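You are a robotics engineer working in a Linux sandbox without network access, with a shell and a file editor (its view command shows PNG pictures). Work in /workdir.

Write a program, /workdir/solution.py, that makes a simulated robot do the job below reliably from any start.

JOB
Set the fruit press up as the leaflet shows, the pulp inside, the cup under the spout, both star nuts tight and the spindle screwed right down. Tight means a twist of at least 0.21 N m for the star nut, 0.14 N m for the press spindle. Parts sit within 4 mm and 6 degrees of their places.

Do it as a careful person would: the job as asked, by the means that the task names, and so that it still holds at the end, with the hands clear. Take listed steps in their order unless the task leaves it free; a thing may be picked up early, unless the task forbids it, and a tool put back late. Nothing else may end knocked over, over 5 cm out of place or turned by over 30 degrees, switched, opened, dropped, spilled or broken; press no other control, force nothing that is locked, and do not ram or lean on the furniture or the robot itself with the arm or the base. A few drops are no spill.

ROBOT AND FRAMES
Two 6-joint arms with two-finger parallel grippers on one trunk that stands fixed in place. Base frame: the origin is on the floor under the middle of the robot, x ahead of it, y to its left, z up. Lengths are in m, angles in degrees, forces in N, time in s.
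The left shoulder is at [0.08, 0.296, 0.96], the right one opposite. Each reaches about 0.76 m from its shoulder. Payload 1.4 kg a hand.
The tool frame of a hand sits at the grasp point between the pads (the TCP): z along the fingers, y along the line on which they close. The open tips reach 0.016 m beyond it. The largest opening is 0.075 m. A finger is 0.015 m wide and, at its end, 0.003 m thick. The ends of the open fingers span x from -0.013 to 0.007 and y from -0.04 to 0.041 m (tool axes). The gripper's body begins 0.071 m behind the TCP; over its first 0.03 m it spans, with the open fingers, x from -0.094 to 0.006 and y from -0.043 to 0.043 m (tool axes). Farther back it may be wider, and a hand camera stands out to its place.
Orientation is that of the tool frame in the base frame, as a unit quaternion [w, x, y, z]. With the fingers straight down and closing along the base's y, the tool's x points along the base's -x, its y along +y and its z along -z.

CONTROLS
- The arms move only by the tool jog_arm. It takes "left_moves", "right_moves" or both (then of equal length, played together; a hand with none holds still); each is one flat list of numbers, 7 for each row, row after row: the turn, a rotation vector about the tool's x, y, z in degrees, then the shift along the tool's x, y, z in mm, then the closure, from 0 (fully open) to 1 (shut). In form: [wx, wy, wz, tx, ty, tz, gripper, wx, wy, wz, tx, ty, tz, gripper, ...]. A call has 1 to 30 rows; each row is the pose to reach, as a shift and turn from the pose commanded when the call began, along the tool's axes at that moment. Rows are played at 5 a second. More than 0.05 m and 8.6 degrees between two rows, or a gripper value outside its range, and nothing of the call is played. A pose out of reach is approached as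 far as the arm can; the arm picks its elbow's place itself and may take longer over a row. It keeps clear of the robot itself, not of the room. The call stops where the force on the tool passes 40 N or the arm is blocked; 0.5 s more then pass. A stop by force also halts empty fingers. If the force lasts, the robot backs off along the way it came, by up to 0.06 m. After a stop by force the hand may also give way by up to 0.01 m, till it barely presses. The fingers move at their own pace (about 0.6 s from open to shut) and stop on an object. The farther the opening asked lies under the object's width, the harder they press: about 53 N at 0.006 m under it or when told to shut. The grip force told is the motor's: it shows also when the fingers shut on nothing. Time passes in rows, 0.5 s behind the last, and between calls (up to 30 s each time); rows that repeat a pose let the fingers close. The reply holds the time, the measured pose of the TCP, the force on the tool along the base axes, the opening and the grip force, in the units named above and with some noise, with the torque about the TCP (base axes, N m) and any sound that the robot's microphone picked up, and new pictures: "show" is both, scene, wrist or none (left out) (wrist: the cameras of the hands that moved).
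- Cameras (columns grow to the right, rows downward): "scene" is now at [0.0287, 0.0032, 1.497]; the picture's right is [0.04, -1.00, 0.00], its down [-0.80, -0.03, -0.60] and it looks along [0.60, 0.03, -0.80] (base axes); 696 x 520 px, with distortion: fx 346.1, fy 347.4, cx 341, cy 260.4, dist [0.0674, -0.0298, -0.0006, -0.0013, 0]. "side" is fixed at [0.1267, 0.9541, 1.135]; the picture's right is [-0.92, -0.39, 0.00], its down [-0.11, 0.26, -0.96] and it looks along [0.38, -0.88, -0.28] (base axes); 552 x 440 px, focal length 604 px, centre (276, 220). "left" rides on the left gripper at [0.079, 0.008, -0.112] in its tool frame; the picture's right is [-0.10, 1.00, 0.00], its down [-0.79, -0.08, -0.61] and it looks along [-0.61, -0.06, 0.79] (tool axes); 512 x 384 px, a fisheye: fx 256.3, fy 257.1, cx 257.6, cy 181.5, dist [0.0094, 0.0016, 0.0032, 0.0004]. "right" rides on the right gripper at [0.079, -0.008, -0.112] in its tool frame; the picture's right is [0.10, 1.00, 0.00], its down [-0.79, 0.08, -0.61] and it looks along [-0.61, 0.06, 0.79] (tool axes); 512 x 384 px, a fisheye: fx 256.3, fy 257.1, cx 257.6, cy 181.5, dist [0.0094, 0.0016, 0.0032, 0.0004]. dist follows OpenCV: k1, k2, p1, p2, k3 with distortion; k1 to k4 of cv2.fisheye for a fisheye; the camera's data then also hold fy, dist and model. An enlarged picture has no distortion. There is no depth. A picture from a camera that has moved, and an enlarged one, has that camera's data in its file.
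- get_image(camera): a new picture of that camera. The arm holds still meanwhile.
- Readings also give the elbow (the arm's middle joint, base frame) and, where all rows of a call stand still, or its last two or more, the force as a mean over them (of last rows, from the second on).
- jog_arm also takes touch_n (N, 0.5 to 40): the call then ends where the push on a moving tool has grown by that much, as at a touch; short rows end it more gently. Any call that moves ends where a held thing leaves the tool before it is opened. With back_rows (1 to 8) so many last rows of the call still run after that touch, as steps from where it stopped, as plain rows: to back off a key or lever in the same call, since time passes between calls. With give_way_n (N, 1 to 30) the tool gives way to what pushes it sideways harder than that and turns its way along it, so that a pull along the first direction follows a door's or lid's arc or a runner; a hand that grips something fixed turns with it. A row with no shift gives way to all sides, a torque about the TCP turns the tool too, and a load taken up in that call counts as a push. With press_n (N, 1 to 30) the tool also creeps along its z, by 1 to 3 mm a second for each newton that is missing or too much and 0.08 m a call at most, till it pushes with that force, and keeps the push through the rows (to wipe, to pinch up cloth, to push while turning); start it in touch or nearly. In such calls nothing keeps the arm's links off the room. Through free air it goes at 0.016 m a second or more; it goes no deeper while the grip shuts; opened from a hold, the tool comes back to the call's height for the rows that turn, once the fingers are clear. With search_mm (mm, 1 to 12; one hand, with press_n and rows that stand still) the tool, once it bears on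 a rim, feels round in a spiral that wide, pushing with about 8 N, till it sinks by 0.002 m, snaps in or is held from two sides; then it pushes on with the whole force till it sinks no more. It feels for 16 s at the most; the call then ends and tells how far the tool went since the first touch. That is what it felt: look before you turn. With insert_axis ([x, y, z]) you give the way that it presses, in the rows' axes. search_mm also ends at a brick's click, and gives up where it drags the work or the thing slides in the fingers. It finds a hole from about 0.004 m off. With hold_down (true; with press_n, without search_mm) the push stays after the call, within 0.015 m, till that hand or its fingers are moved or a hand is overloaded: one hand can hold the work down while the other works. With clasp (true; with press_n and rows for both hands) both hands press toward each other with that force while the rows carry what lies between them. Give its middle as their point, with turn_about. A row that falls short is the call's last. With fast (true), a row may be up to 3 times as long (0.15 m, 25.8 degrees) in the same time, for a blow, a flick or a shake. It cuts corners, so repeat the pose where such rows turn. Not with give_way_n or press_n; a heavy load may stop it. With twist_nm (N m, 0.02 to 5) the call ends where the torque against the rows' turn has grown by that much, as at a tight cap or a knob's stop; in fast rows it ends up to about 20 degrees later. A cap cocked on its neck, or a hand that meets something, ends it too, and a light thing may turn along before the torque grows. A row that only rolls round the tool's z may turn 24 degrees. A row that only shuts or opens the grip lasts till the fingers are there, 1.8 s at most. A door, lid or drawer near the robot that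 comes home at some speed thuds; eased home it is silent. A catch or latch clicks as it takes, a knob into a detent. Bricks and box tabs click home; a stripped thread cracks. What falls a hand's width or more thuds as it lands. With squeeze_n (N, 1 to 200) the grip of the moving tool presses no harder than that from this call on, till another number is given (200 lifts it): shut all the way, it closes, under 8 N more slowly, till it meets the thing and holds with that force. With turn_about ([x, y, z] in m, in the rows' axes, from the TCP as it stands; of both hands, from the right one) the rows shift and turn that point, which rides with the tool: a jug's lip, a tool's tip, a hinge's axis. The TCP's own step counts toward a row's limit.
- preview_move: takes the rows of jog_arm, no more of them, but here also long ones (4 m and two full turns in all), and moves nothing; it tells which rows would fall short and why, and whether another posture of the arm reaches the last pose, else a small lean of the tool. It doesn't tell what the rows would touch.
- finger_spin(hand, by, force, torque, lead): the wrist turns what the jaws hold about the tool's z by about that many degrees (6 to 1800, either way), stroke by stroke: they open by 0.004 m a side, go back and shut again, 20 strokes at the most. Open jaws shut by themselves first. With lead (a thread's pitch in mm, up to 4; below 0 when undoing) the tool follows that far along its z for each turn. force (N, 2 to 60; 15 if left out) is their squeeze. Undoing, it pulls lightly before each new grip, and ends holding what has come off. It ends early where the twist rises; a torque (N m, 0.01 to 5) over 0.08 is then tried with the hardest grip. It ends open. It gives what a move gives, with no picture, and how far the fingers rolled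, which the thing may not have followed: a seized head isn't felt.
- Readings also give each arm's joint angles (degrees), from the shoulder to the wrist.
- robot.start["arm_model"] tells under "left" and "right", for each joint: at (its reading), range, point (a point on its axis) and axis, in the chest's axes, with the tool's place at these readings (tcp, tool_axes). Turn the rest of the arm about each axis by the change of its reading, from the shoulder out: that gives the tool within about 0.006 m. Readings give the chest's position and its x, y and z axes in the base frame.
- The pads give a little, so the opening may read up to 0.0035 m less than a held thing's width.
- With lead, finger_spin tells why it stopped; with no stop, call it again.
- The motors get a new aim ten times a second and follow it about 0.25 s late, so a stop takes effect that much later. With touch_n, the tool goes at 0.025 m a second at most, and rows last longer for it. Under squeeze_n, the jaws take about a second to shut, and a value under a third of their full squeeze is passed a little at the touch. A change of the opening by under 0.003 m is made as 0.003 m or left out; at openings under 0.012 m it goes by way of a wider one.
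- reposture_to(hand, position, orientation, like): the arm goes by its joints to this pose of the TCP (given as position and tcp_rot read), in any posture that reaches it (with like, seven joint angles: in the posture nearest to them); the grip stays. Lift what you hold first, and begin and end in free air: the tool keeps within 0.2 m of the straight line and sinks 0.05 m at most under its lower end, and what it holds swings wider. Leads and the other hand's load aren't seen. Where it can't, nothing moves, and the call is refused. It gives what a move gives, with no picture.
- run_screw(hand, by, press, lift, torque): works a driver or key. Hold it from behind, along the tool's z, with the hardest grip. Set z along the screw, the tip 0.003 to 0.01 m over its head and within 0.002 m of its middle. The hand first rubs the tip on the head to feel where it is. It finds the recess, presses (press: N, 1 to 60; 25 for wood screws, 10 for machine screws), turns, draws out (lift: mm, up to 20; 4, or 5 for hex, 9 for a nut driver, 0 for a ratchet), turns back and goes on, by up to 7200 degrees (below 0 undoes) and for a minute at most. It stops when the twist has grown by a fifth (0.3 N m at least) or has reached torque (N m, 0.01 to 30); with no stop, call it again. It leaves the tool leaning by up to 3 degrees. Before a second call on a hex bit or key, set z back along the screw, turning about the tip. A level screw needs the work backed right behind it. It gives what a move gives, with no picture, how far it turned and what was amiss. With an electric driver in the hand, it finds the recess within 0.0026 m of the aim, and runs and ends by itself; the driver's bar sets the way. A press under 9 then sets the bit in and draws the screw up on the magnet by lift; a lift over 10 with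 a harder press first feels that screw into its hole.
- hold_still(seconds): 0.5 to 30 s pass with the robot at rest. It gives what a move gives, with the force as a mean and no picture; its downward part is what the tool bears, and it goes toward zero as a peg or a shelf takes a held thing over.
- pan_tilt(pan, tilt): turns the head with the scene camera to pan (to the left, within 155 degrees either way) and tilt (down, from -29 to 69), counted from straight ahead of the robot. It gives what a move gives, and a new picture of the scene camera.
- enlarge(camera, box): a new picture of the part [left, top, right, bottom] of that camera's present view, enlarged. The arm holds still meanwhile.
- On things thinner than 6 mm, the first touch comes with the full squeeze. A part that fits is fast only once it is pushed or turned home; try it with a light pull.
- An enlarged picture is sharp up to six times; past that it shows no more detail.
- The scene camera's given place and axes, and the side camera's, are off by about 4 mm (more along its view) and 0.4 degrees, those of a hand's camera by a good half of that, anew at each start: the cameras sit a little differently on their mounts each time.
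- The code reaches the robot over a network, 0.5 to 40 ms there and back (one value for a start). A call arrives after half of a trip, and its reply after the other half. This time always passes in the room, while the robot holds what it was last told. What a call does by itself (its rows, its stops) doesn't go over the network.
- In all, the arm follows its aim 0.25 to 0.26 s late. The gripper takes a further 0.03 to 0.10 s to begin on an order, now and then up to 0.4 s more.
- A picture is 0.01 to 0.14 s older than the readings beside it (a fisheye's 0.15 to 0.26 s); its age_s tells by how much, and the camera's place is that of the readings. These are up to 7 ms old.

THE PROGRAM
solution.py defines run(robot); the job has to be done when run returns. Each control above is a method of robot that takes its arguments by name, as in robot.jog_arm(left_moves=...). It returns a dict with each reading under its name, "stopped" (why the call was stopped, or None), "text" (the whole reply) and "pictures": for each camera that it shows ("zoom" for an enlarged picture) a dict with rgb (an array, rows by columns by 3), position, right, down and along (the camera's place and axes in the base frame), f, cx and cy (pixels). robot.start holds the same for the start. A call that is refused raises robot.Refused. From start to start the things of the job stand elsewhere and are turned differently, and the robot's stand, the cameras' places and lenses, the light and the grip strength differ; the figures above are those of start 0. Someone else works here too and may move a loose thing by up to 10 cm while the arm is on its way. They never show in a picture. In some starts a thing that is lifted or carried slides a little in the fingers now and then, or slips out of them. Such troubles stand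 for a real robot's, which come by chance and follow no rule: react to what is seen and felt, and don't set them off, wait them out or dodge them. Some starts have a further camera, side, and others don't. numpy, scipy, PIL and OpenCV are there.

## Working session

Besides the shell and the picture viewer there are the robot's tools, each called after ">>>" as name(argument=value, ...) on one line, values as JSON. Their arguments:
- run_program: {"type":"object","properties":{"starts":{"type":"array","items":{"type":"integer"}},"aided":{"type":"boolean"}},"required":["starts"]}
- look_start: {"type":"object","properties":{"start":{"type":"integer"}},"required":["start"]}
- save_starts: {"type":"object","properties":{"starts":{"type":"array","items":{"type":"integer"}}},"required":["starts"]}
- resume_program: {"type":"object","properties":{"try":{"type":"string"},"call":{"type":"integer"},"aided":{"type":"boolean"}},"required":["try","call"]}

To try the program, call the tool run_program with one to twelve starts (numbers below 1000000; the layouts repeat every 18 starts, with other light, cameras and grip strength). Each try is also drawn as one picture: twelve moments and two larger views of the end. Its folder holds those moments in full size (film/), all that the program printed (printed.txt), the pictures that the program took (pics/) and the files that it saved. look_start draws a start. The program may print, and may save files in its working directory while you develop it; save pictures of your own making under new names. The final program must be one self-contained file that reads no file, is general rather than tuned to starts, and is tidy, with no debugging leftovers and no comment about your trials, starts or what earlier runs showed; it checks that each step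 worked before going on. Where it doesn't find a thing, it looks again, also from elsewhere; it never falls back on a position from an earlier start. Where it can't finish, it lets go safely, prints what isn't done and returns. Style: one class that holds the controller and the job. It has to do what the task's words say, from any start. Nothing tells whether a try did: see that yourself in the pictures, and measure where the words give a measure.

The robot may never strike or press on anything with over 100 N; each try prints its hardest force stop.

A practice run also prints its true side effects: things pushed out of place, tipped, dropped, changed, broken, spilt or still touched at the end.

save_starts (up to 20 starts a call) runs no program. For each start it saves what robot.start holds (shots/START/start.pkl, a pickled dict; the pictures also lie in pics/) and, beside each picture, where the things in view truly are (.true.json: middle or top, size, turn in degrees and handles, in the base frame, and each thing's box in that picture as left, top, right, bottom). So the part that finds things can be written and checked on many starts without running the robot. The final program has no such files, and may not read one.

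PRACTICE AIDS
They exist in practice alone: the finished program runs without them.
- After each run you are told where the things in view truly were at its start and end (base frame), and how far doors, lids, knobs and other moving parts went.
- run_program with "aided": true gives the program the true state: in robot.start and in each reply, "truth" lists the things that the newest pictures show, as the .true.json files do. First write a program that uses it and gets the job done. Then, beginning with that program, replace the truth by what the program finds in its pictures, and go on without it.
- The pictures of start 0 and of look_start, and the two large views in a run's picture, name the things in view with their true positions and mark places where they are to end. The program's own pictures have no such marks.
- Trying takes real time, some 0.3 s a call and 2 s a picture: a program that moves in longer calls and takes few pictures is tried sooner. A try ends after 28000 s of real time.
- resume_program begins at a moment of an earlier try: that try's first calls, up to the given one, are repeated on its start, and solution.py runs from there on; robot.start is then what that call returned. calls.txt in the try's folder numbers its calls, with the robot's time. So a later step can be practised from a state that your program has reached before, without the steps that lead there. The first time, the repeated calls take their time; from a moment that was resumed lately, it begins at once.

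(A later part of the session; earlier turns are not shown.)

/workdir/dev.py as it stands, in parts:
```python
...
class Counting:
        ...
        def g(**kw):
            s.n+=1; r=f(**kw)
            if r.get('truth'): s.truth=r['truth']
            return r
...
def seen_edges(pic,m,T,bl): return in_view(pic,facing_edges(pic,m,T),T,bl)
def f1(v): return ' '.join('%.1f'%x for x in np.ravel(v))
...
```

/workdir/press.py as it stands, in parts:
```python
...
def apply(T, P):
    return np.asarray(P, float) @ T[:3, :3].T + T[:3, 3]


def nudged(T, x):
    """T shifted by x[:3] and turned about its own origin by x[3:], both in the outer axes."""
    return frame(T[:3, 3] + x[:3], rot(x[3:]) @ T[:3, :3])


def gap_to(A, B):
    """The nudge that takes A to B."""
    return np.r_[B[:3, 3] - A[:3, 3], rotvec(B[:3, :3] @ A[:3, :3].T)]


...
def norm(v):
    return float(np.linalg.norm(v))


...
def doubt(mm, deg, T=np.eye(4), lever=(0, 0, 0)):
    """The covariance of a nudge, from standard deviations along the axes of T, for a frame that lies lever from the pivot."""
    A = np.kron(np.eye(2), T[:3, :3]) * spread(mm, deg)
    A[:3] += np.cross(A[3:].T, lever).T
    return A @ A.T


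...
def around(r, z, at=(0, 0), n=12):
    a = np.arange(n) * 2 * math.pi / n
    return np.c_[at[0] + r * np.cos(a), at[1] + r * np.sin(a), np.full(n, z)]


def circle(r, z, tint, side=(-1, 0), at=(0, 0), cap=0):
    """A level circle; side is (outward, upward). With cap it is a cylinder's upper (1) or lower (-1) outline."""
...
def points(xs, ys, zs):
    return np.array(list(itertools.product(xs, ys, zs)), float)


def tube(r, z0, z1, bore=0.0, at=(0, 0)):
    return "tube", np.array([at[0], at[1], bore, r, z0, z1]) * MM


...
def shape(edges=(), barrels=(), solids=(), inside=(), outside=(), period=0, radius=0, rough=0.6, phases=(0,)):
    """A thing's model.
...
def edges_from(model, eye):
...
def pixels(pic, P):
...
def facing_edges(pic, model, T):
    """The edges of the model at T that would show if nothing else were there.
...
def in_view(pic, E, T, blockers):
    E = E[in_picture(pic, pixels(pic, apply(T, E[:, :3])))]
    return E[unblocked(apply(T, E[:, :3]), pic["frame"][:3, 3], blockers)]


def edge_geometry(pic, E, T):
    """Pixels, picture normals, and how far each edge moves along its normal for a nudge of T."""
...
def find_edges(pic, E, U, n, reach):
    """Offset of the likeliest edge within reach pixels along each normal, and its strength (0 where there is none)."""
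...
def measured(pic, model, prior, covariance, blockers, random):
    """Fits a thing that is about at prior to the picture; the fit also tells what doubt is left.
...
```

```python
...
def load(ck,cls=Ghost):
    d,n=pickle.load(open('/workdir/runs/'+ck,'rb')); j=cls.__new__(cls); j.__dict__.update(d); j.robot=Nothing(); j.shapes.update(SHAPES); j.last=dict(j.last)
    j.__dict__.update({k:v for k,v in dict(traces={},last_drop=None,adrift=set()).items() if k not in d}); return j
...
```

View /workdir/tmp/m.png

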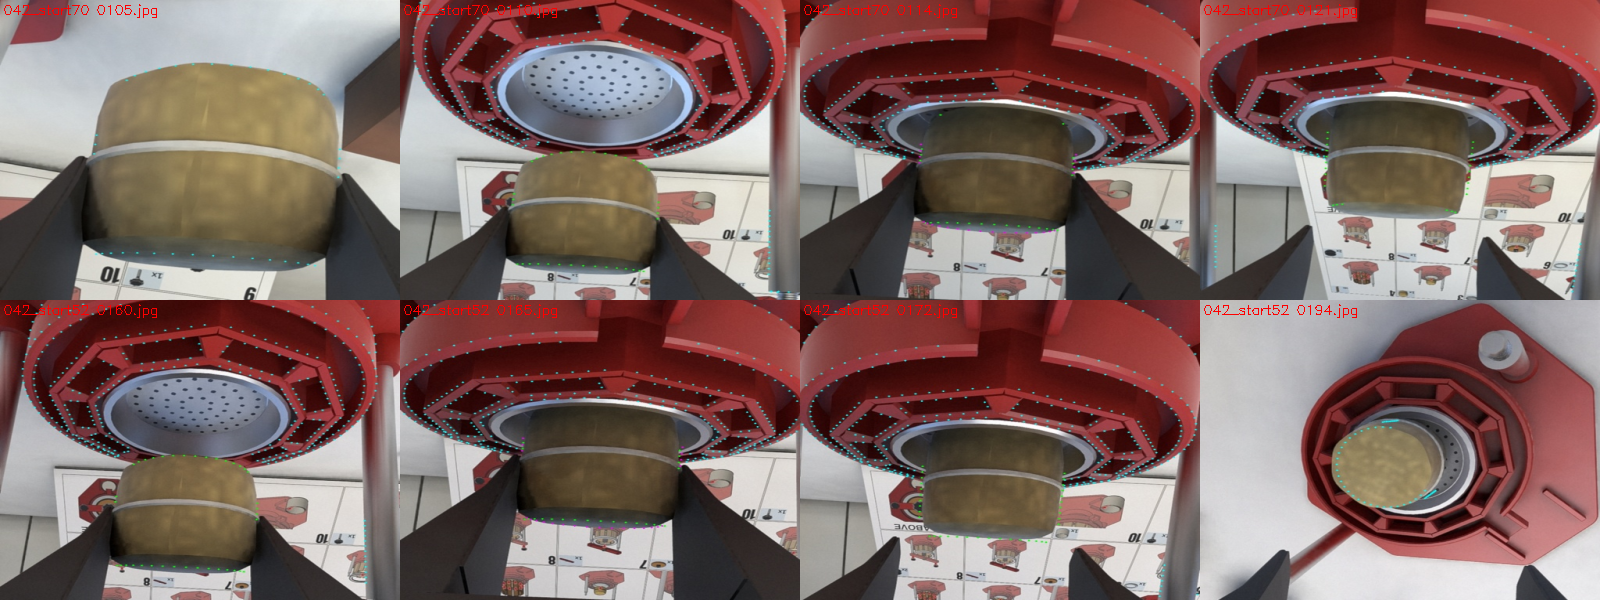

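View /workdir/tmp/ends042.png

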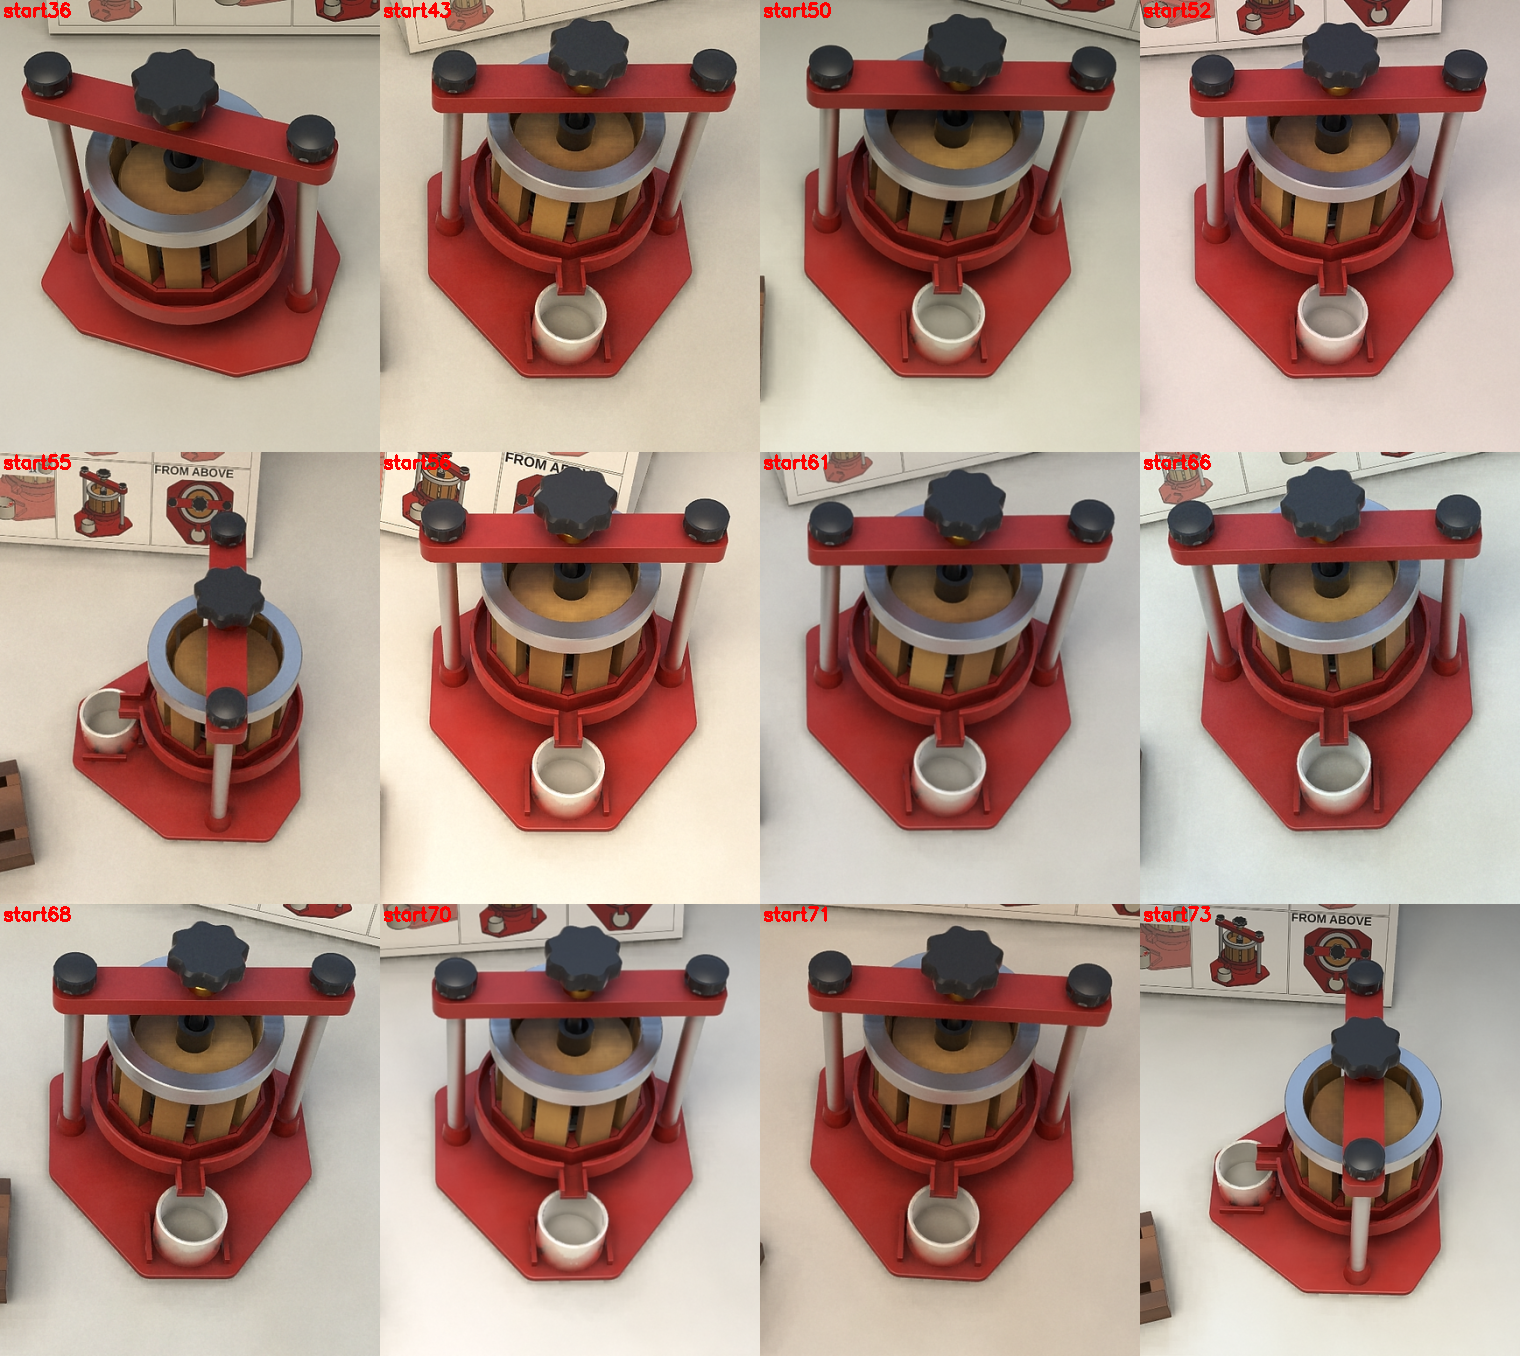

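```bash
cd /workdir/tmp && cat ghost.py | head -30; cat mont.py; ls ../runs/04[12]_*/fit/*_parcel.pkl | wc -l; cat > pv.py <<'E'
from ghost import *
import glob
ims=[]
for f in sys.argv[1:]:
    pic,tag,model,(prior,cov),T,bl=pickle.load(open('/workdir/runs/'+f,'rb')); pic=dict(pic)
    U=pixels(pic,apply(T,np.vstack([around(36,-4),around(36,58)])*MM)); lo,hi=U.min(0),U.max(0); c=(lo+hi)/2; s=max(hi-lo)
    k=500/s; M=np.array([[k,0,250-k*c[0]],[0,k,250-k*c[1]]])
    im=cv2.warpAffine(pic['rgb'][:,:,::-1].copy(),M,(500,500),flags=cv2.INTER_CUBIC)
    if pic['camera']!='scene': im=im[::-1,::-1].copy()
    ims.append(im)
ims+=[0*ims[0]]*(-len(ims)%3)
cv2.imwrite('m.png',np.vstack([np.hstack(ims[k:k+3]) for k in range(0,len(ims),3)]))
E
ls ../runs/042_start66/fit/*parcel.pkl ../runs/042_start55/fit/*parcel.pkl ../runs/042_start43/fit/*parcel.pkl
```

```text
import sys; sys.path.insert(0,'/workdir')
from dev import *
import dev
press.print=print
class Nothing:
    n=0; Refused=KeyError
class Ghost(FruitPress):
    """perfect execution, no vision"""
    V=True
    def log(s,*a):
        if s.V: print(*a)
    def send(s,h,aims,path=(),**o):
        if len(path): s.q[h]=path[-1]-s.cal[ZERO[h]]+s.cal[LASH[h]]*s.lash_side[h]; s.cal[DRIFT[h]]=0; s.rows=getattr(s,'rows',0)+len(aims)
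        s.last[h+'_finger_gap']=(s.opening[h] or s._w)*MM
        return not o.get('twist_nm')
    def learn_lag(s,*a): pass
    def fix_aim(s,h): pass
    def take(s,name,plan,stop): s._w=plan['grip']['width']; return super().take(name,plan,stop)
    def close(s,h,sq): s.opening[h]=0; s.last[h+'_finger_gap']=s._w*MM; return s._w
    def look_at(s,*a,**k): return True
    def look_in_hand(s,*a,**k): return True
    def barest_posture(s,h,goal): return FruitPress.barest_posture(s,h,goal)
    def sits(s,*a,**k): return True
    def sight_screw(s,*a,**k): return None
    def sweep(s,name):
        r=super().sweep(name); s._w=r[1]['width']; s._t=0; s.log('sweep',name,r[0],tilt_of(r[1]),r[2]); s.sw=getattr(s,'sw','')+f' {r[0][0]}{tilt_of(r[1])}:{r[2][0]-r[2][2]:.0f}'; return r
    def twist(s,*a): s._t+=.15; return s._t
    def find(s,name): raise RuntimeError('missing '+name)
    def fit_spindle(s): s.persist(s.advance,'spindle',SEATS['spindle'])
    def prepare(s): return True
import sys,cv2,numpy as np,glob
# mont.py W NCOLS files...
W,nc=int(sys.argv[1]),int(sys.argv[2]); ims=[]
for f in sys.argv[3:]:
    im=cv2.imread(f); 
    if im is None: print('missing',f); continue
    im=cv2.resize(im,(W,int(W*.75)),interpolation=cv2.INTER_AREA); cv2.putText(im,f.split('/')[-3][-12:]+' '+f.split('/')[-1][:14],(3,14),0,.45,(0,0,255),1); ims.append(im)
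H=ims[0].shape[0]; g=np.zeros((H*-(-len(ims)//nc),W*nc,3),np.uint8)
for k,i in enumerate(ims): g[k//nc*H:k//nc*H+H,k%nc*W:k%nc*W+W]=i
cv2.imwrite('/workdir/tmp/m.png',g)
123
../runs/042_start43/fit/0102_parcel.pkl
../runs/042_start43/fit/0110_parcel.pkl
../runs/042_start43/fit/0116_parcel.pkl
../runs/042_start43/fit/0122_parcel.pkl
../runs/042_start43/fit/0127_parcel.pkl
../runs/042_start55/fit/0105_parcel.pkl
../runs/042_start55/fit/0114_parcel.pkl
../runs/042_start55/fit/0118_parcel.pkl
../runs/042_start55/fit/0123_parcel.pkl
../runs/042_start55/fit/0127_parcel.pkl
../runs/042_start66/fit/0134_parcel.pkl
../runs/042_start66/fit/0145_parcel.pkl
../runs/042_start66/fit/0150_parcel.pkl
../runs/042_start66/fit/0154_parcel.pkl
../runs/042_start66/fit/0158_parcel.pkl
```

```bash
cd /workdir/tmp && timeout 100 python pv.py 042_start43/fit/0102_parcel.pkl 042_start43/fit/0110_parcel.pkl 042_start55/fit/0105_parcel.pkl 042_start55/fit/0114_parcel.pkl 042_start66/fit/0134_parcel.pkl 042_start66/fit/0145_parcel.pkl 042_start70/fit/0096_parcel.pkl 042_start52/fit/0194_parcel.pkl 042_start52/fit/0181_parcel.pkl; grep -h -i -A12 parcel ../shots/3/pics/000_scene.true.json | head -30; python - <<'E'
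import json,glob
for f in sorted(glob.glob('/workdir/shots/*/pics/000_scene.true.json'))[:18]:
    d=json.load(open(f)); d=d['things'] if isinstance(d,dict) else d
    for t in d:
        if 'pulp' in t['name']: print(f.split('/')[3],{k:v for k,v in t.items() if k not in('name','box')})
E
```

```text
{"time_s": 0.0, "things": [{"name": "press base", "centre": [0.434, -0.06, 0.838], "size": [0.208, 0.208, 0.197], "yaw": -89.0, "tilt": 0, "foot_top_z": [0.74, 0.937], "box": [290, 205, 376, 305]}, {"name": "oak stave", "centre": [0.378, 0.284, 0.791], "size": [0.024, 0.009, 0.09], "yaw": -94.0, "tilt": 0, "foot_top_z": [0.746, 0.836], "box": [176, 289, 201, 306]}, {"name": "oak stave", "centre": [0.376, 0.248, 0.791], "size": [0.024, 0.009, 0.09], "yaw": -94.0, "tilt": 0, "foot_top_z": [0.746, 0.836], "box": [202, 297, 217, 304]}, {"name": "oak stave", "centre": [0.374, 0.212, 0.791], "size": [0.024, 0.009, 0.09], "yaw": -94.0, "tilt": 0, "foot_top_z": [0.746, 0.836], "box": [214, 285, 232, 303]}, {"name": "oak stave", "centre": [0.371, 0.176, 0.791], "size": [0.024, 0.009, 0.09], "yaw": -94.0, "tilt": 0, "foot_top_z": [0.746, 0.836], "box": [228, 284, 248, 302]}, {"name": "oak stave", "centre": [0.369, 0.141, 0.791], "size": [0.024, 0.009, 0.09], "yaw": -94.0, "tilt": 0, "foot_top_z": [0.746, 0.836], "box": [244, 282, 263, 300]}, {"name": "oak stave", "centre": [0.43, 0.281, 0.791], "size": [0.024, 0.009, 0.09], "yaw": -94.0, "tilt": 0, "foot_top_z": [0.746, 0.836], "box": [179, 268, 200, 285]}, {"name": "oak stave", "centre": [0.428, 0.245, 0.791], "size": [0.024, 0.009, 0.09], "yaw": -94.0, "tilt": 0, "foot_top_z": [0.746, 0.836], "box": [197, 269, 218, 284]}, {"name": "oak stave", "centre": [0.425, 0.209, 0.791], "size": [0.024, 0.009, 0.09], "yaw": -94.0, "tilt": 0, "foot_top_z":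 [0.746, 0.836], "box": [218, 265, 234, 283]}, {"name": "oak stave", "centre": [0.423, 0.173, 0.791], "size": [0.024, 0.009, 0.09], "yaw": -94.0, "tilt": 0, "foot_top_z": [0.746, 0.836], "box": [230, 264, 248, 281]}, {"name": "oak stave", "centre": [0.421, 0.137, 0.791], "size": [0.024, 0.009, 0.09], "yaw": -94.0, "tilt": 0, "foot_top_z": [0.746, 0.836], "box": [245, 262, 262, 281]}, {"name": "strainer dish", "centre": [0.387, -0.375, 0.749], "size": [0.083, 0.083, 0.018], "yaw": -80.0, "tilt": 0, "foot_top_z": [0.74, 0.758], "box": [442, 248, 477, 279]}, {"name": "apple pulp parcel", "centre": [0.509, 0.153, 0.767], "size": [0.06, 0.06, 0.054], "yaw": -86.0, "tilt": 0, "foot_top_z": [0.74, 0.794], "box": [239, 235, 258, 263]}, {"name": "top hoop", "centre": [0.557, -0.263, 0.748], "size": [0.125, 0.125, 0.016], "yaw": -93.0, "tilt": 0, "foot_top_z": [0.74, 0.756], "box": [378, 217, 418, 238]}, {"name": "pressing plate", "centre": [0.389, -0.265, 0.757], "size": [0.089, 0.089, 0.034], "yaw": -91.0, "tilt": 0, "foot_top_z": [0.74, 0.774], "box": [400, 253, 436, 286]}, {"name": "cross beam", "centre": [0.287, -0.329, 0.752], "size": [0.204, 0.03, 0.024], "yaw": -80.0, "tilt": 0, "foot_top_z": [0.74, 0.764], "box": [415, 283, 496, 322]}]}
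0 {'centre': [0.682, 0.289, 0.767], 'size': [0.06, 0.06, 0.054], 'yaw': -139.0, 'tilt': 0, 'foot_top_z': [0.74, 0.794]}
1 {'centre': [0.504, 0.179, 0.767], 'size': [0.06, 0.06, 0.054], 'yaw': -25.0, 'tilt': 0, 'foot_top_z': [0.74, 0.794]}
10 {'centre': [0.524, 0.145, 0.767], 'size': [0.06, 0.06, 0.054], 'yaw': -157.0, 'tilt': 0, 'foot_top_z': [0.74, 0.794]}
11 {'centre': [0.5, 0.049, 0.767], 'size': [0.06, 0.06, 0.054], 'yaw': -10.0, 'tilt': 0, 'foot_top_z': [0.74, 0.794]}
12 {'centre': [0.458, 0.226, 0.767], 'size': [0.06, 0.06, 0.054], 'yaw': -105.0, 'tilt': 0, 'foot_top_z': [0.74, 0.794]}
13 {'centre': [0.55, -0.168, 0.767], 'size': [0.06, 0.06, 0.054], 'yaw': 39.0, 'tilt': 0, 'foot_top_z': [0.74, 0.794]}
14 {'centre': [0.403, 0.298, 0.767], 'size': [0.06, 0.06, 0.054], 'yaw': -124.0, 'tilt': 0, 'foot_top_z': [0.74, 0.794]}
15 {'centre': [0.48, 0.463, 0.767], 'size': [0.06, 0.06, 0.054], 'yaw': 47.0, 'tilt': 0, 'foot_top_z': [0.74, 0.794]}
16 {'centre': [0.536, 0.096, 0.767], 'size': [0.06, 0.06, 0.054], 'yaw': 163.0, 'tilt': 0, 'foot_top_z': [0.74, 0.794]}
17 {'centre': [0.602, 0.292, 0.767], 'size': [0.06, 0.06, 0.054], 'yaw': -160.0, 'tilt': 0, 'foot_top_z': [0.74, 0.794]}
2 {'centre': [0.473, 0.36, 0.767], 'size': [0.06, 0.06, 0.054], 'yaw': 60.0, 'tilt': 0, 'foot_top_z': [0.74, 0.794]}
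3 {'centre': [0.509, 0.153, 0.767], 'size': [0.06, 0.06, 0.054], 'yaw': -86.0, 'tilt': 0, 'foot_top_z': [0.74, 0.794]}
4 {'centre': [0.552, 0.138, 0.767], 'size': [0.06, 0.06, 0.054], 'yaw': -56.0, 'tilt': 0, 'foot_top_z': [0.74, 0.794]}
5 {'centre': [0.536, 0.064, 0.767], 'size': [0.06, 0.06, 0.054], 'yaw': 50.0, 'tilt': 0, 'foot_top_z': [0.74, 0.794]}
6 {'centre': [0.482, 0.151, 0.767], 'size': [0.06, 0.06, 0.054], 'yaw': 96.0, 'tilt': 0, 'foot_top_z': [0.74, 0.794]}
7 {'centre': [0.565, 0.283, 0.767], 'size': [0.06, 0.06, 0.054], 'yaw': 102.0, 'tilt': 0, 'foot_top_z': [0.74, 0.794]}
8 {'centre': [0.616, 0.097, 0.767], 'size': [0.06, 0.06, 0.054], 'yaw': -79.0, 'tilt': 0, 'foot_top_z': [0.74, 0.794]}
9 {'centre': [0.272, 0.304, 0.767], 'size': [0.06, 0.06, 0.054], 'yaw': 5.0, 'tilt': 0, 'foot_top_z': [0.74, 0.794]}
```

View /workdir/tmp/m.png

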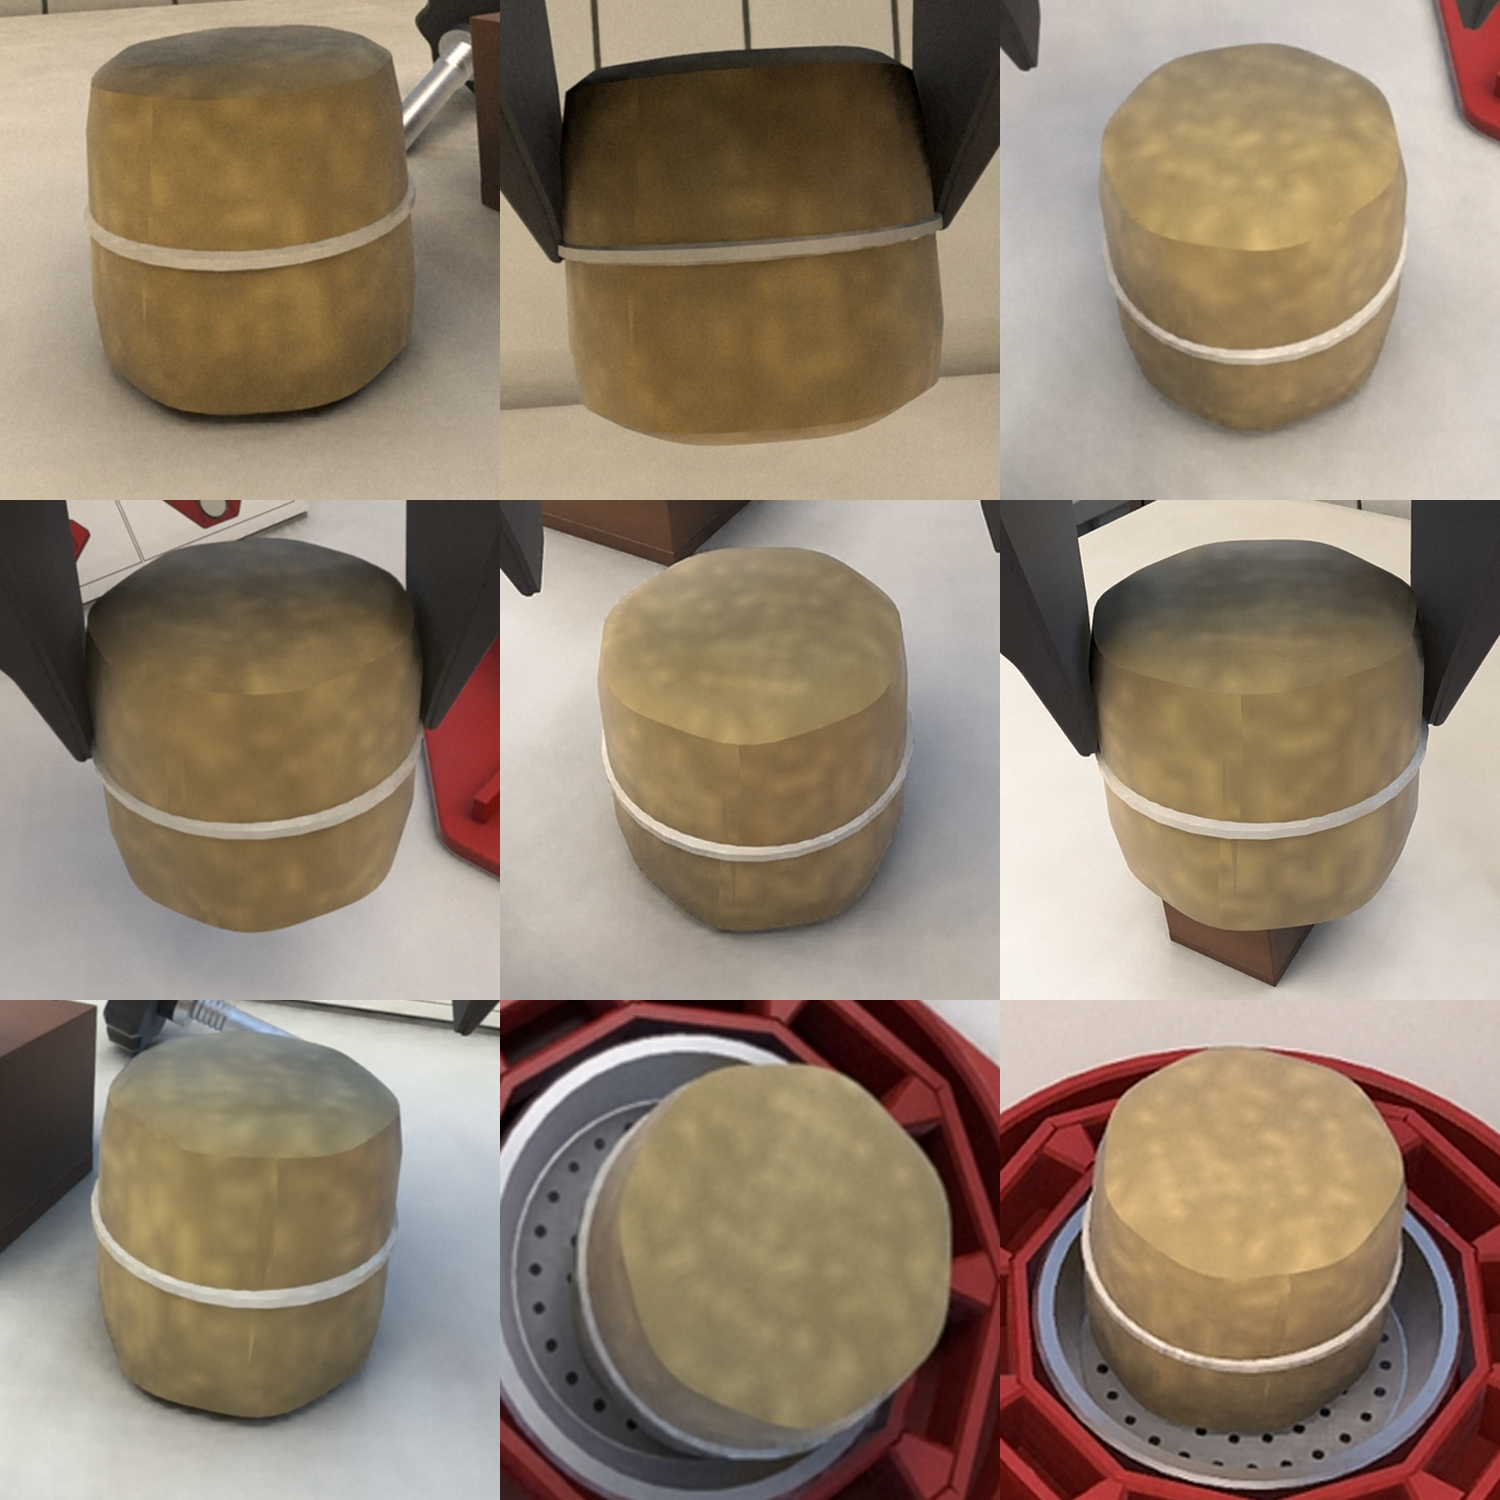

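```bash
cd /workdir/tmp && cat > pb.py <<'E'
from ghost import *
import glob
data=[]
for r in sorted(glob.glob('/workdir/runs/04[12]_*')):
    for k,f in enumerate(sorted(glob.glob(r+'/fit/*_parcel.pkl'))[:2]):
        pic,tag,model,(prior,cov),T,bl=pickle.load(open(f,'rb')); pic=dict(pic)
        if pic['camera']=='scene': continue
        data.append([pic,T,T,bl,doubt((3,3,.6),(.3,.3,.1)) if k==0 else doubt(2,2)])
def parts(p):
    rb,z1,z2,rt,zt,r0,z0,rs=p
    E=[circle(rb,z1,LIGHT,(0,1)),circle(rb,z2,LIGHT,(0,-1)),circle(rt,zt,ANY),circle(r0,z0,ANY,cap=-1)]
    return shape(E,[(0,0,rs,14,22,ANY),(0,0,rs,32,44,ANY)],[tube(26,0,54),tube(29,22,32)],[],[],0,62,1.0)
p=np.array([30,26,28,27,54,25.5,0.5,29.]); pr=np.array([1,1,1,1,.05,1,1,1.])
for it,reach in enumerate((3.5,3,2.2,1.6,1.3,1.2,1.0,1.0)):
    n=len(data); H=np.zeros((8+6*n,)*2); g=np.zeros(8+6*n); res=[]
    for i,(pic,T0,T,bl,cov) in enumerate(data):
        eye=apply(inv(T),pic['frame'][:3,3]); m=parts(p); A=edges_from(m,eye); E=in_view(pic,facing_edges(pic,m,T),T,bl)
        idx=np.array([np.flatnonzero((A==e).all(1))[0] for e in E]); U,nn,J=edge_geometry(pic,E,T); sc=pic['f']/norm(eye)*MM
        d,s=find_edges(pic,E,U,nn,reach*sc)
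        Jp=[]
        for k in range(8):
            B=edges_from(parts(p+1e-3*(np.arange(8)==k)),eye)
            Jp.append(((pixels(pic,apply(T,B[idx,:3]))-U)*nn).sum(1)/1e-3 if len(B)==len(A) else 0*d)
        JJ=np.zeros((len(E),8+6*n)); JJ[:,:8]=np.transpose(Jp); JJ[:,8+6*i:14+6*i]=J
        w=(s>0)/(1+(d/sc/(.4*reach))**2)/(sc*.6)**2*.3
        H+=JJ.T@(JJ*w[:,None]); g+=JJ.T@(w*d); S=np.linalg.inv(cov); H[8+6*i:14+6*i,8+6*i:14+6*i]+=S; g[8+6*i:14+6*i]-=S@gap_to(T0,T)
        res+=[(e[2]/MM,e[9],x/sc,y) for e,x,y in zip(E,d,s)]
    H[:8,:8]+=np.diag(1/pr**2); H[4,4]+=1e4; x=np.linalg.solve(H,g); p+=x[:8]
    for i,D_ in enumerate(data): D_[2]=nudged(D_[2],x[8+6*i:14+6*i])
    print(it,f1(p),flush=True)
res=np.array(res)
for nm,sel in dict(b1=(res[:,1]==LIGHT)&(res[:,0]<p[1]+.1),b2=(res[:,1]==LIGHT)&(res[:,0]>p[1]+.1),top=res[:,0]>50,bot=res[:,0]<5,side=(res[:,1]==ANY)&(res[:,0]>5)&(res[:,0]<50)).items():
    r=res[sel]; print(nm,len(r),'found %.2f'%(r[:,3]>0).mean(),'sd %.2f'%r[r[:,3]>0,2].std())
for D_ in data[::2]: print(f1(gap_to(D_[1],D_[2])/U1),end=' | ')
E
timeout 500 python pb.py
```

```text
0 29.5 26.7 29.3 27.1 54.0 26.7 2.9 29.0
1 29.2 27.1 29.8 27.2 54.0 27.0 3.8 28.9
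2 29.1 27.2 30.1 27.3 54.0 27.1 4.3 28.9
3 29.0 27.3 30.2 27.3 54.0 27.1 4.5 28.9
4 29.0 27.3 30.3 27.3 54.0 27.1 4.6 28.9
5 29.0 27.3 30.3 27.3 54.0 27.2 4.7 28.9
6 28.9 27.3 30.2 27.3 54.0 27.2 4.7 29.0
7 28.9 27.3 30.2 27.3 54.0 27.3 4.8 29.0
b1 998 found 0.92 sd 0.38
b2 1013 found 0.86 sd 0.51
top 1870 found 0.79 sd 0.56
bot 780 found 1.00 sd 0.44
side 572 found 0.99 sd 0.33
-0.6 -0.5 -0.4 0.0 -0.1 -0.0 | -1.0 1.1 -0.5 0.0 -0.0 -0.0 | -1.8 1.0 -0.2 0.0 -0.1 0.0 | -0.3 1.2 -0.5 0.0 0.0 -0.0 | -2.2 0.7 -0.3 0.1 -0.0 0.0 | -1.9 -1.3 -0.1 0.1 -0.0 0.0 | -1.4 -1.3 -0.4 -0.0 -0.0 0.0 | -1.7 -0.1 -0.2 0.0 -0.1 -0.0 | -2.9 -0.6 -0.4 0.0 -0.1 -0.0 | -2.0 -0.0 -0.3 0.1 -0.0 -0.0 | -1.7 -0.3 -0.4 -0.0 -0.0 0.0 | -0.2 1.6 -0.5 -0.0 -0.0 0.0 | -2.6 0.1 0.1 0.1 0.0 -0.0 | -3.3 0.1 -0.2 0.1 -0.1 0.0 | -1.2 2.3 -0.3 -0.1 -0.1 0.0 | -2.0 -0.9 -0.1 -0.0 -0.0 -0.0 | -0.9 1.1 -0.3 0.0 -0.0 -0.0 | -2.3 -0.4 -0.4 0.0 -0.1 0.0 | -3.2 0.0 -0.5 0.1 -0.1 0.0 | -1.2 -1.3 -0.5 0.0 -0.0 -0.0 | -1.1 2.5 -0.4 -0.1 -0.1 0.0 | -1.6 -0.8 -0.3 -0.0 0.0 -0.0 | -1.7 0.0 -0.4 0.1 -0.0 0.0 | -0.6 1.0 -0.6 0.0 -0.1 0.0 | 
```

```bash
cd /workdir/tmp && cat > pc.py <<'E'
from ghost import *
import glob,json
def new(rough): return shape([circle(29,27.3,LIGHT,(0,1)),circle(29,30.2,LIGHT,(0,-1)),circle(27.3,54,ANY),circle(27.2,4.7,ANY,cap=-1)],[(0,0,29,12,24,ANY),(0,0,29,33,45,ANY)],[tube(27.3,0,54),tube(29.2,10,46)],[(WOOD, points([0], [0], [54, 42]), around(23, 52), around(23, 4))],[around(50,27)],0,62,rough)
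END={66:(2,1),71:(2,0),36:(2.5,0),55:(0,1),56:(2,2),43:(1,1),50:(1,1),52:(8,2),61:(1,2),68:(1,-1),73:(1,1),70:(7.5,0)}
rnd=np.random.default_rng(0); m=new(float(sys.argv[1])); eo,en=[],[]
for r in sorted(glob.glob('/workdir/runs/04[12]_*')):
    st=int(r.split('start')[1]); d=json.load(open(f'/workdir/shots/{st%18}/pics/000_scene.true.json'))['things']
    b=[t for t in d if t['name']=='press base'][0]; p=[t for t in d if 'pulp' in t['name']][0]; out=[]
    fs=sorted(glob.glob(r+'/fit/*_parcel.pkl'))
    for k,f in enumerate(fs[:5]):
        pic,tag,model,(prior,cov),T,bl=pickle.load(open(f,'rb')); pic=dict(pic); B=bl[0][1]
        fit=measured(pic,m,prior,cov,bl,rnd); N=fit['frame']
        if k==0:
            tr=np.array(p['centre'])-b['centre']; c=apply(B,[.03,0,0]); eo.append((T[:3,3]-c-tr)[:2]/MM); en.append((N[:3,3]-c-tr)[:2]/MM)
            out.append('%.2f old %s new %s'%(fit['share'],f1(eo[-1]),f1(en[-1])))
        elif k==4: out.append('%.2f/%.2f SITS old %s new %s true %s'%(fit['share'],fit['merit'],f1((T-B)[:2,3]/MM),f1((N-B)[:3,3]/MM-[0,0,56]),END.get(st,'')))
        else: out.append('%.2f %s'%(fit['share'],f1((gap_to(prior,N)/U1)[[0,2,4]])))
    print(st,' | '.join(out),flush=True)
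print(np.median(eo,0),np.median(np.abs(eo-np.median(eo,0)),0),np.median(en,0),np.median(np.abs(en-np.median(en,0)),0))
E
timeout 500 python pc.py 1.2
```

```text
39 0.84 old 0.5 -0.4 new 0.1 -0.8 | 0.69 -0.4 -0.9 -0.1 | 0.49 0.3 -0.4 -1.7 | 0.64 0.1 -0.2 -1.3 | 0.71/0.71 SITS old -1.1 0.8 new -1.0 1.2 -2.2 true 
41 0.74 old -2.3 1.7 new -3.0 2.3 | 0.73 -0.7 -0.5 -0.2 | 0.61 0.0 -0.8 -0.5 | 0.60 -0.1 -0.6 -0.1 | 0.78/0.77 SITS old -0.7 0.6 new -0.8 0.9 -2.1 true 
44 0.80 old 0.1 0.6 new -1.3 1.3 | 0.79 1.2 1.5 -1.6 | 0.41 -1.0 0.1 0.9 | 0.48 -0.5 -0.0 0.4 | 0.80/0.77 SITS old 0.2 0.3 new -0.1 0.4 -0.8 true 
45 0.80 old -2.1 1.7 new -2.4 2.7 | 0.77 -0.3 -1.2 -0.3 | 0.68 0.1 -1.0 -0.6 | 0.77 0.1 -0.9 -0.3 | 0.76/0.76 SITS old -0.3 0.8 new -0.3 0.8 -1.6 true 
46 0.76 old -2.8 3.6 new -4.5 4.1 | 0.79 -0.2 -0.5 -0.8 | 0.37 -0.4 -0.7 1.2 | 0.38 -0.5 -0.8 1.8 | 0.76/0.73 SITS old -0.0 0.2 new -0.8 0.6 -1.0 true 
47 0.81 old 2.8 -0.2 new 1.3 -1.2 | 0.84 0.1 0.6 -0.1 | 0.40 -0.2 0.1 -0.1 | 0.48 -1.0 -0.5 1.9 | 0.80/0.76 SITS old 0.1 -0.0 new -0.2 0.1 -1.2 true 
48 0.74 old 0.6 -1.4 new -0.5 -2.4 | 0.72 -0.4 -1.4 -0.2 | 0.71 -0.1 -0.9 -0.5 | 0.69 0.0 -0.8 -0.5 | 0.74/0.74 SITS old -0.8 1.1 new -0.7 1.1 -2.1 true 
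49 0.83 old 1.2 0.3 new -0.4 0.2 | 0.84 0.1 -0.5 -1.0 | 0.75 -0.3 -0.8 -0.6 | 0.72 0.1 -0.8 -0.9 | 0.77/0.77 SITS old -0.8 -1.1 new -1.1 -1.1 -2.6 true 
51 0.74 old -3.0 0.9 new -5.4 0.4 | 0.69 -0.4 -3.3 -0.6 | 0.39 2.8 -0.4 -3.0 | 0.76 2.5 -0.7 -1.6 | 0.74/0.71 SITS old -0.3 -0.0 new -1.2 0.1 -1.6 true 
53 0.76 old -2.0 4.6 new -3.4 4.5 | 0.81 1.6 -0.2 -1.8 | 0.50 -0.8 0.0 0.8 | 0.49 -0.5 -0.1 0.7 | 0.77/0.74 SITS old 0.1 -0.8 new -0.2 -0.7 -1.2 true 
58 0.81 old 0.9 1.3 new -0.3 1.0 | 0.73 0.0 -0.0 0.5 | 0.59 -0.2 -1.2 0.5 | 0.67 -0.4 -1.1 0.5 | 0.86/0.83 SITS old 0.7 0.9 new 0.7 1.3 -2.6 true 
60 0.84 old -1.5 0.8 new -1.6 2.0 | 0.79 -0.4 -0.9 -0.0 | 0.64 -0.0 -1.0 -0.5 | 0.66 -0.0 0.2 -0.8 | 0.80/0.80 SITS old -0.7 0.9 new -0.9 0.8 -2.1 true 
36 0.70 old 0.2 2.2 new -2.0 2.3 | 0.83 -0.7 1.2 1.2 | 0.43 -1.7 -0.3 2.5 | 0.50 -0.1 0.1 -0.3 | 0.73/0.70 SITS old -0.2 0.0 new -1.1 0.5 -1.2 true (2.5, 0)
43 0.77 old -3.3 3.4 new -5.9 3.5 | 0.77 -1.7 -1.1 -0.0 | 0.45 3.3 -0.4 -3.2 | 0.67 2.4 -0.4 -1.8 | 0.78/0.74 SITS old -0.2 0.3 new -0.6 0.0 -2.3 true (1, 1)
50 0.69 old 4.2 3.7 new 3.8 4.7 | 0.82 0.3 -1.4 0.1 | 0.46 -1.0 0.3 0.8 | 0.61 3.3 -0.7 -2.9 | 0.77/0.73 SITS old -0.2 0.2 new -0.8 0.5 -1.5 true (1, 1)
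52 0.70 old -2.6 1.6 new -3.9 0.9 | 0.79 -0.5 -1.1 0.6 | 0.40 -0.6 -0.5 1.3 | 0.80 1.5 -2.5 -4.3 | 0.74/0.71 SITS old 1.0 0.8 new 0.8 0.5 0.2 true (8, 2)
55 0.78 old -1.5 3.0 new -2.2 3.8 | 0.74 0.2 -0.2 -0.3 | 0.65 -0.1 -0.7 -0.2 | 0.70 -0.0 -0.5 0.0 | 0.72/0.72 SITS old -1.0 1.0 new -1.1 1.0 -2.3 true (0, 1)
56 0.72 old 2.8 0.7 new 1.4 0.5 | 0.83 -0.1 -1.5 1.2 | 0.43 0.0 0.1 -0.3 | 0.48 1.2 -0.5 -0.7 | 0.71/0.68 SITS old 0.0 0.6 new -0.3 0.5 -1.2 true (2, 2)
61 0.76 old -1.5 2.4 new -3.7 2.5 | 0.82 -0.9 -1.7 -1.0 | 0.53 3.4 -0.4 -3.3 | 0.79 2.2 -0.4 -1.6 | 0.79/0.74 SITS old 0.3 0.9 new -0.7 0.8 -2.2 true (1, 2)
66 0.77 old 0.3 0.7 new -0.7 -0.4 | 0.78 -0.1 -1.5 -0.8 | 0.67 -0.5 -7.7 -0.2 | 0.70 -0.2 -0.5 -0.4 | 0.77/0.77 SITS old 0.2 1.0 new 0.1 1.0 -1.7 true (2, 1)
68 0.71 old 5.6 3.5 new 4.6 5.5 | 0.77 -0.5 -1.4 -0.0 | 0.28 1.3 -0.2 -1.7 | 0.63 3.6 -0.5 -3.4 | 0.78/0.74 SITS old -0.2 -0.7 new -0.7 -0.8 -1.3 true (1, -1)
70 0.71 old -2.6 1.2 new -3.5 0.6 | 0.80 0.2 -0.1 -1.1 | 0.38 -0.1 -0.3 0.6 | 0.82 -0.5 -3.9 -0.2 | 0.83/0.78 SITS old 0.2 -0.5 new 0.6 -1.1 0.1 true (7.5, 0)
71 0.72 old -1.9 2.1 new -3.1 2.0 | 0.83 -0.7 -1.1 -1.1 | 0.38 -1.0 -0.3 1.7 | 0.50 -0.5 -0.6 1.7 | 0.73/0.71 SITS old 0.2 0.3 new -0.0 0.3 -0.8 true (2, 0)
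73 0.79 old -2.6 2.8 new -3.1 3.6 | 0.72 -0.3 -1.1 -0.4 | 0.60 0.0 -1.0 -0.7 | 0.65 0.0 -0.8 -0.3 | 0.77/0.77 SITS old -0.8 0.7 new -0.9 0.8 -1.8 true (1, 1)
[-1.52  1.66] [1.56 1.01] [-2.12  2.01] [1.56 1.56]
```

```bash
cd /workdir/tmp && cat > pd.py <<'E'
from ghost import *
import glob
exec(open('pc.py').read().split('\n')[2])
rnd=np.random.default_rng(0); m=new(1.2); ims=[]
for f in sys.argv[1:]:
    st,k=f.split(':'); f=sorted(glob.glob(f'/workdir/runs/04[12]_start{st}/fit/*_parcel.pkl'))[int(k)]
    pic,tag,model,(prior,cov),T,bl=pickle.load(open(f,'rb')); pic=dict(pic)
    fit=measured(pic,m,prior,cov*4,bl,rnd); N=fit['frame']; print(f[-30:],'%.2f'%fit['share'],f1(gap_to(prior,N)/U1),'rel base',f1((N-bl[0][1])[:3,3]/MM))
    U=pixels(pic,apply(T,np.vstack([around(36,-4),around(36,58)])*MM)); lo,hi=U.min(0),U.max(0); c=(lo+hi)/2; s=max(hi-lo)
    k=400/s; M=np.array([[k,0,200-k*c[0]],[0,k,200-k*c[1]]])
    im=cv2.warpAffine(pic['rgb'][:,:,::-1].copy(),M,(400,400),flags=cv2.INTER_CUBIC)
    for u in pixels(pic,apply(N,seen_edges(pic,m,N,bl)[:,:3]))-.5: cv2.circle(im,tuple(np.int32(M@[*u,1])),1,(0,255,0),-1)
    if pic['camera']!='scene': im=im[::-1,::-1].copy()
    ims.append(im)
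ims+=[0*ims[0]]*(-len(ims)%4)
cv2.imwrite('m.png',np.vstack([np.hstack(ims[k:k+4]) for k in range(0,len(ims),4)]))
E
timeout 200 python pd.py 70:1 70:2 70:3 70:4 46:1 46:2 46:3 46:4 52:5 52:7 68:2 68:3
```

```text
42_start70/fit/0105_parcel.pkl 0.79 -0.2 -0.5 0.3 0.3 -1.1 0.1 rel base -61.7 155.1 106.7
42_start70/fit/0110_parcel.pkl 0.61 3.6 0.5 -2.3 0.3 -5.1 0.0 rel base 4.5 0.8 107.0
42_start70/fit/0114_parcel.pkl 0.84 -1.2 -0.1 -3.4 0.1 -0.6 0.0 rel base 1.1 0.7 57.7
42_start70/fit/0121_parcel.pkl 0.84 1.8 -1.5 -0.1 -0.6 -0.5 0.0 rel base 1.8 -1.5 55.9
41_start46/fit/0115_parcel.pkl 0.80 -0.6 0.6 -0.3 0.3 -0.9 -0.0 rel base 35.6 205.0 42.6
41_start46/fit/0120_parcel.pkl 0.72 0.1 0.1 -2.5 -0.1 -2.6 -0.0 rel base -0.3 0.8 101.9
41_start46/fit/0124_parcel.pkl 0.68 5.0 -0.6 -2.8 -0.3 -3.6 -0.0 rel base 6.3 0.2 55.3
41_start46/fit/0131_parcel.pkl 0.75 -1.4 0.9 -0.6 0.7 -0.2 -0.0 rel base -1.4 0.9 55.4
42_start52/fit/0181_parcel.pkl 0.84 2.1 2.6 4.3 -0.6 0.2 0.0 rel base 1.8 2.2 60.4
42_start52/fit/0194_parcel.pkl 0.70 5.3 -0.2 2.1 0.3 2.4 -0.0 rel base 5.0 -0.6 58.2
42_start68/fit/0123_parcel.pkl 0.72 1.4 -0.2 -2.7 0.0 -1.4 -0.0 rel base 1.3 3.0 98.8
42_start68/fit/0128_parcel.pkl 0.84 4.5 -0.6 -1.6 -0.3 -2.7 -0.0 rel base 4.5 -1.5 57.3
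```

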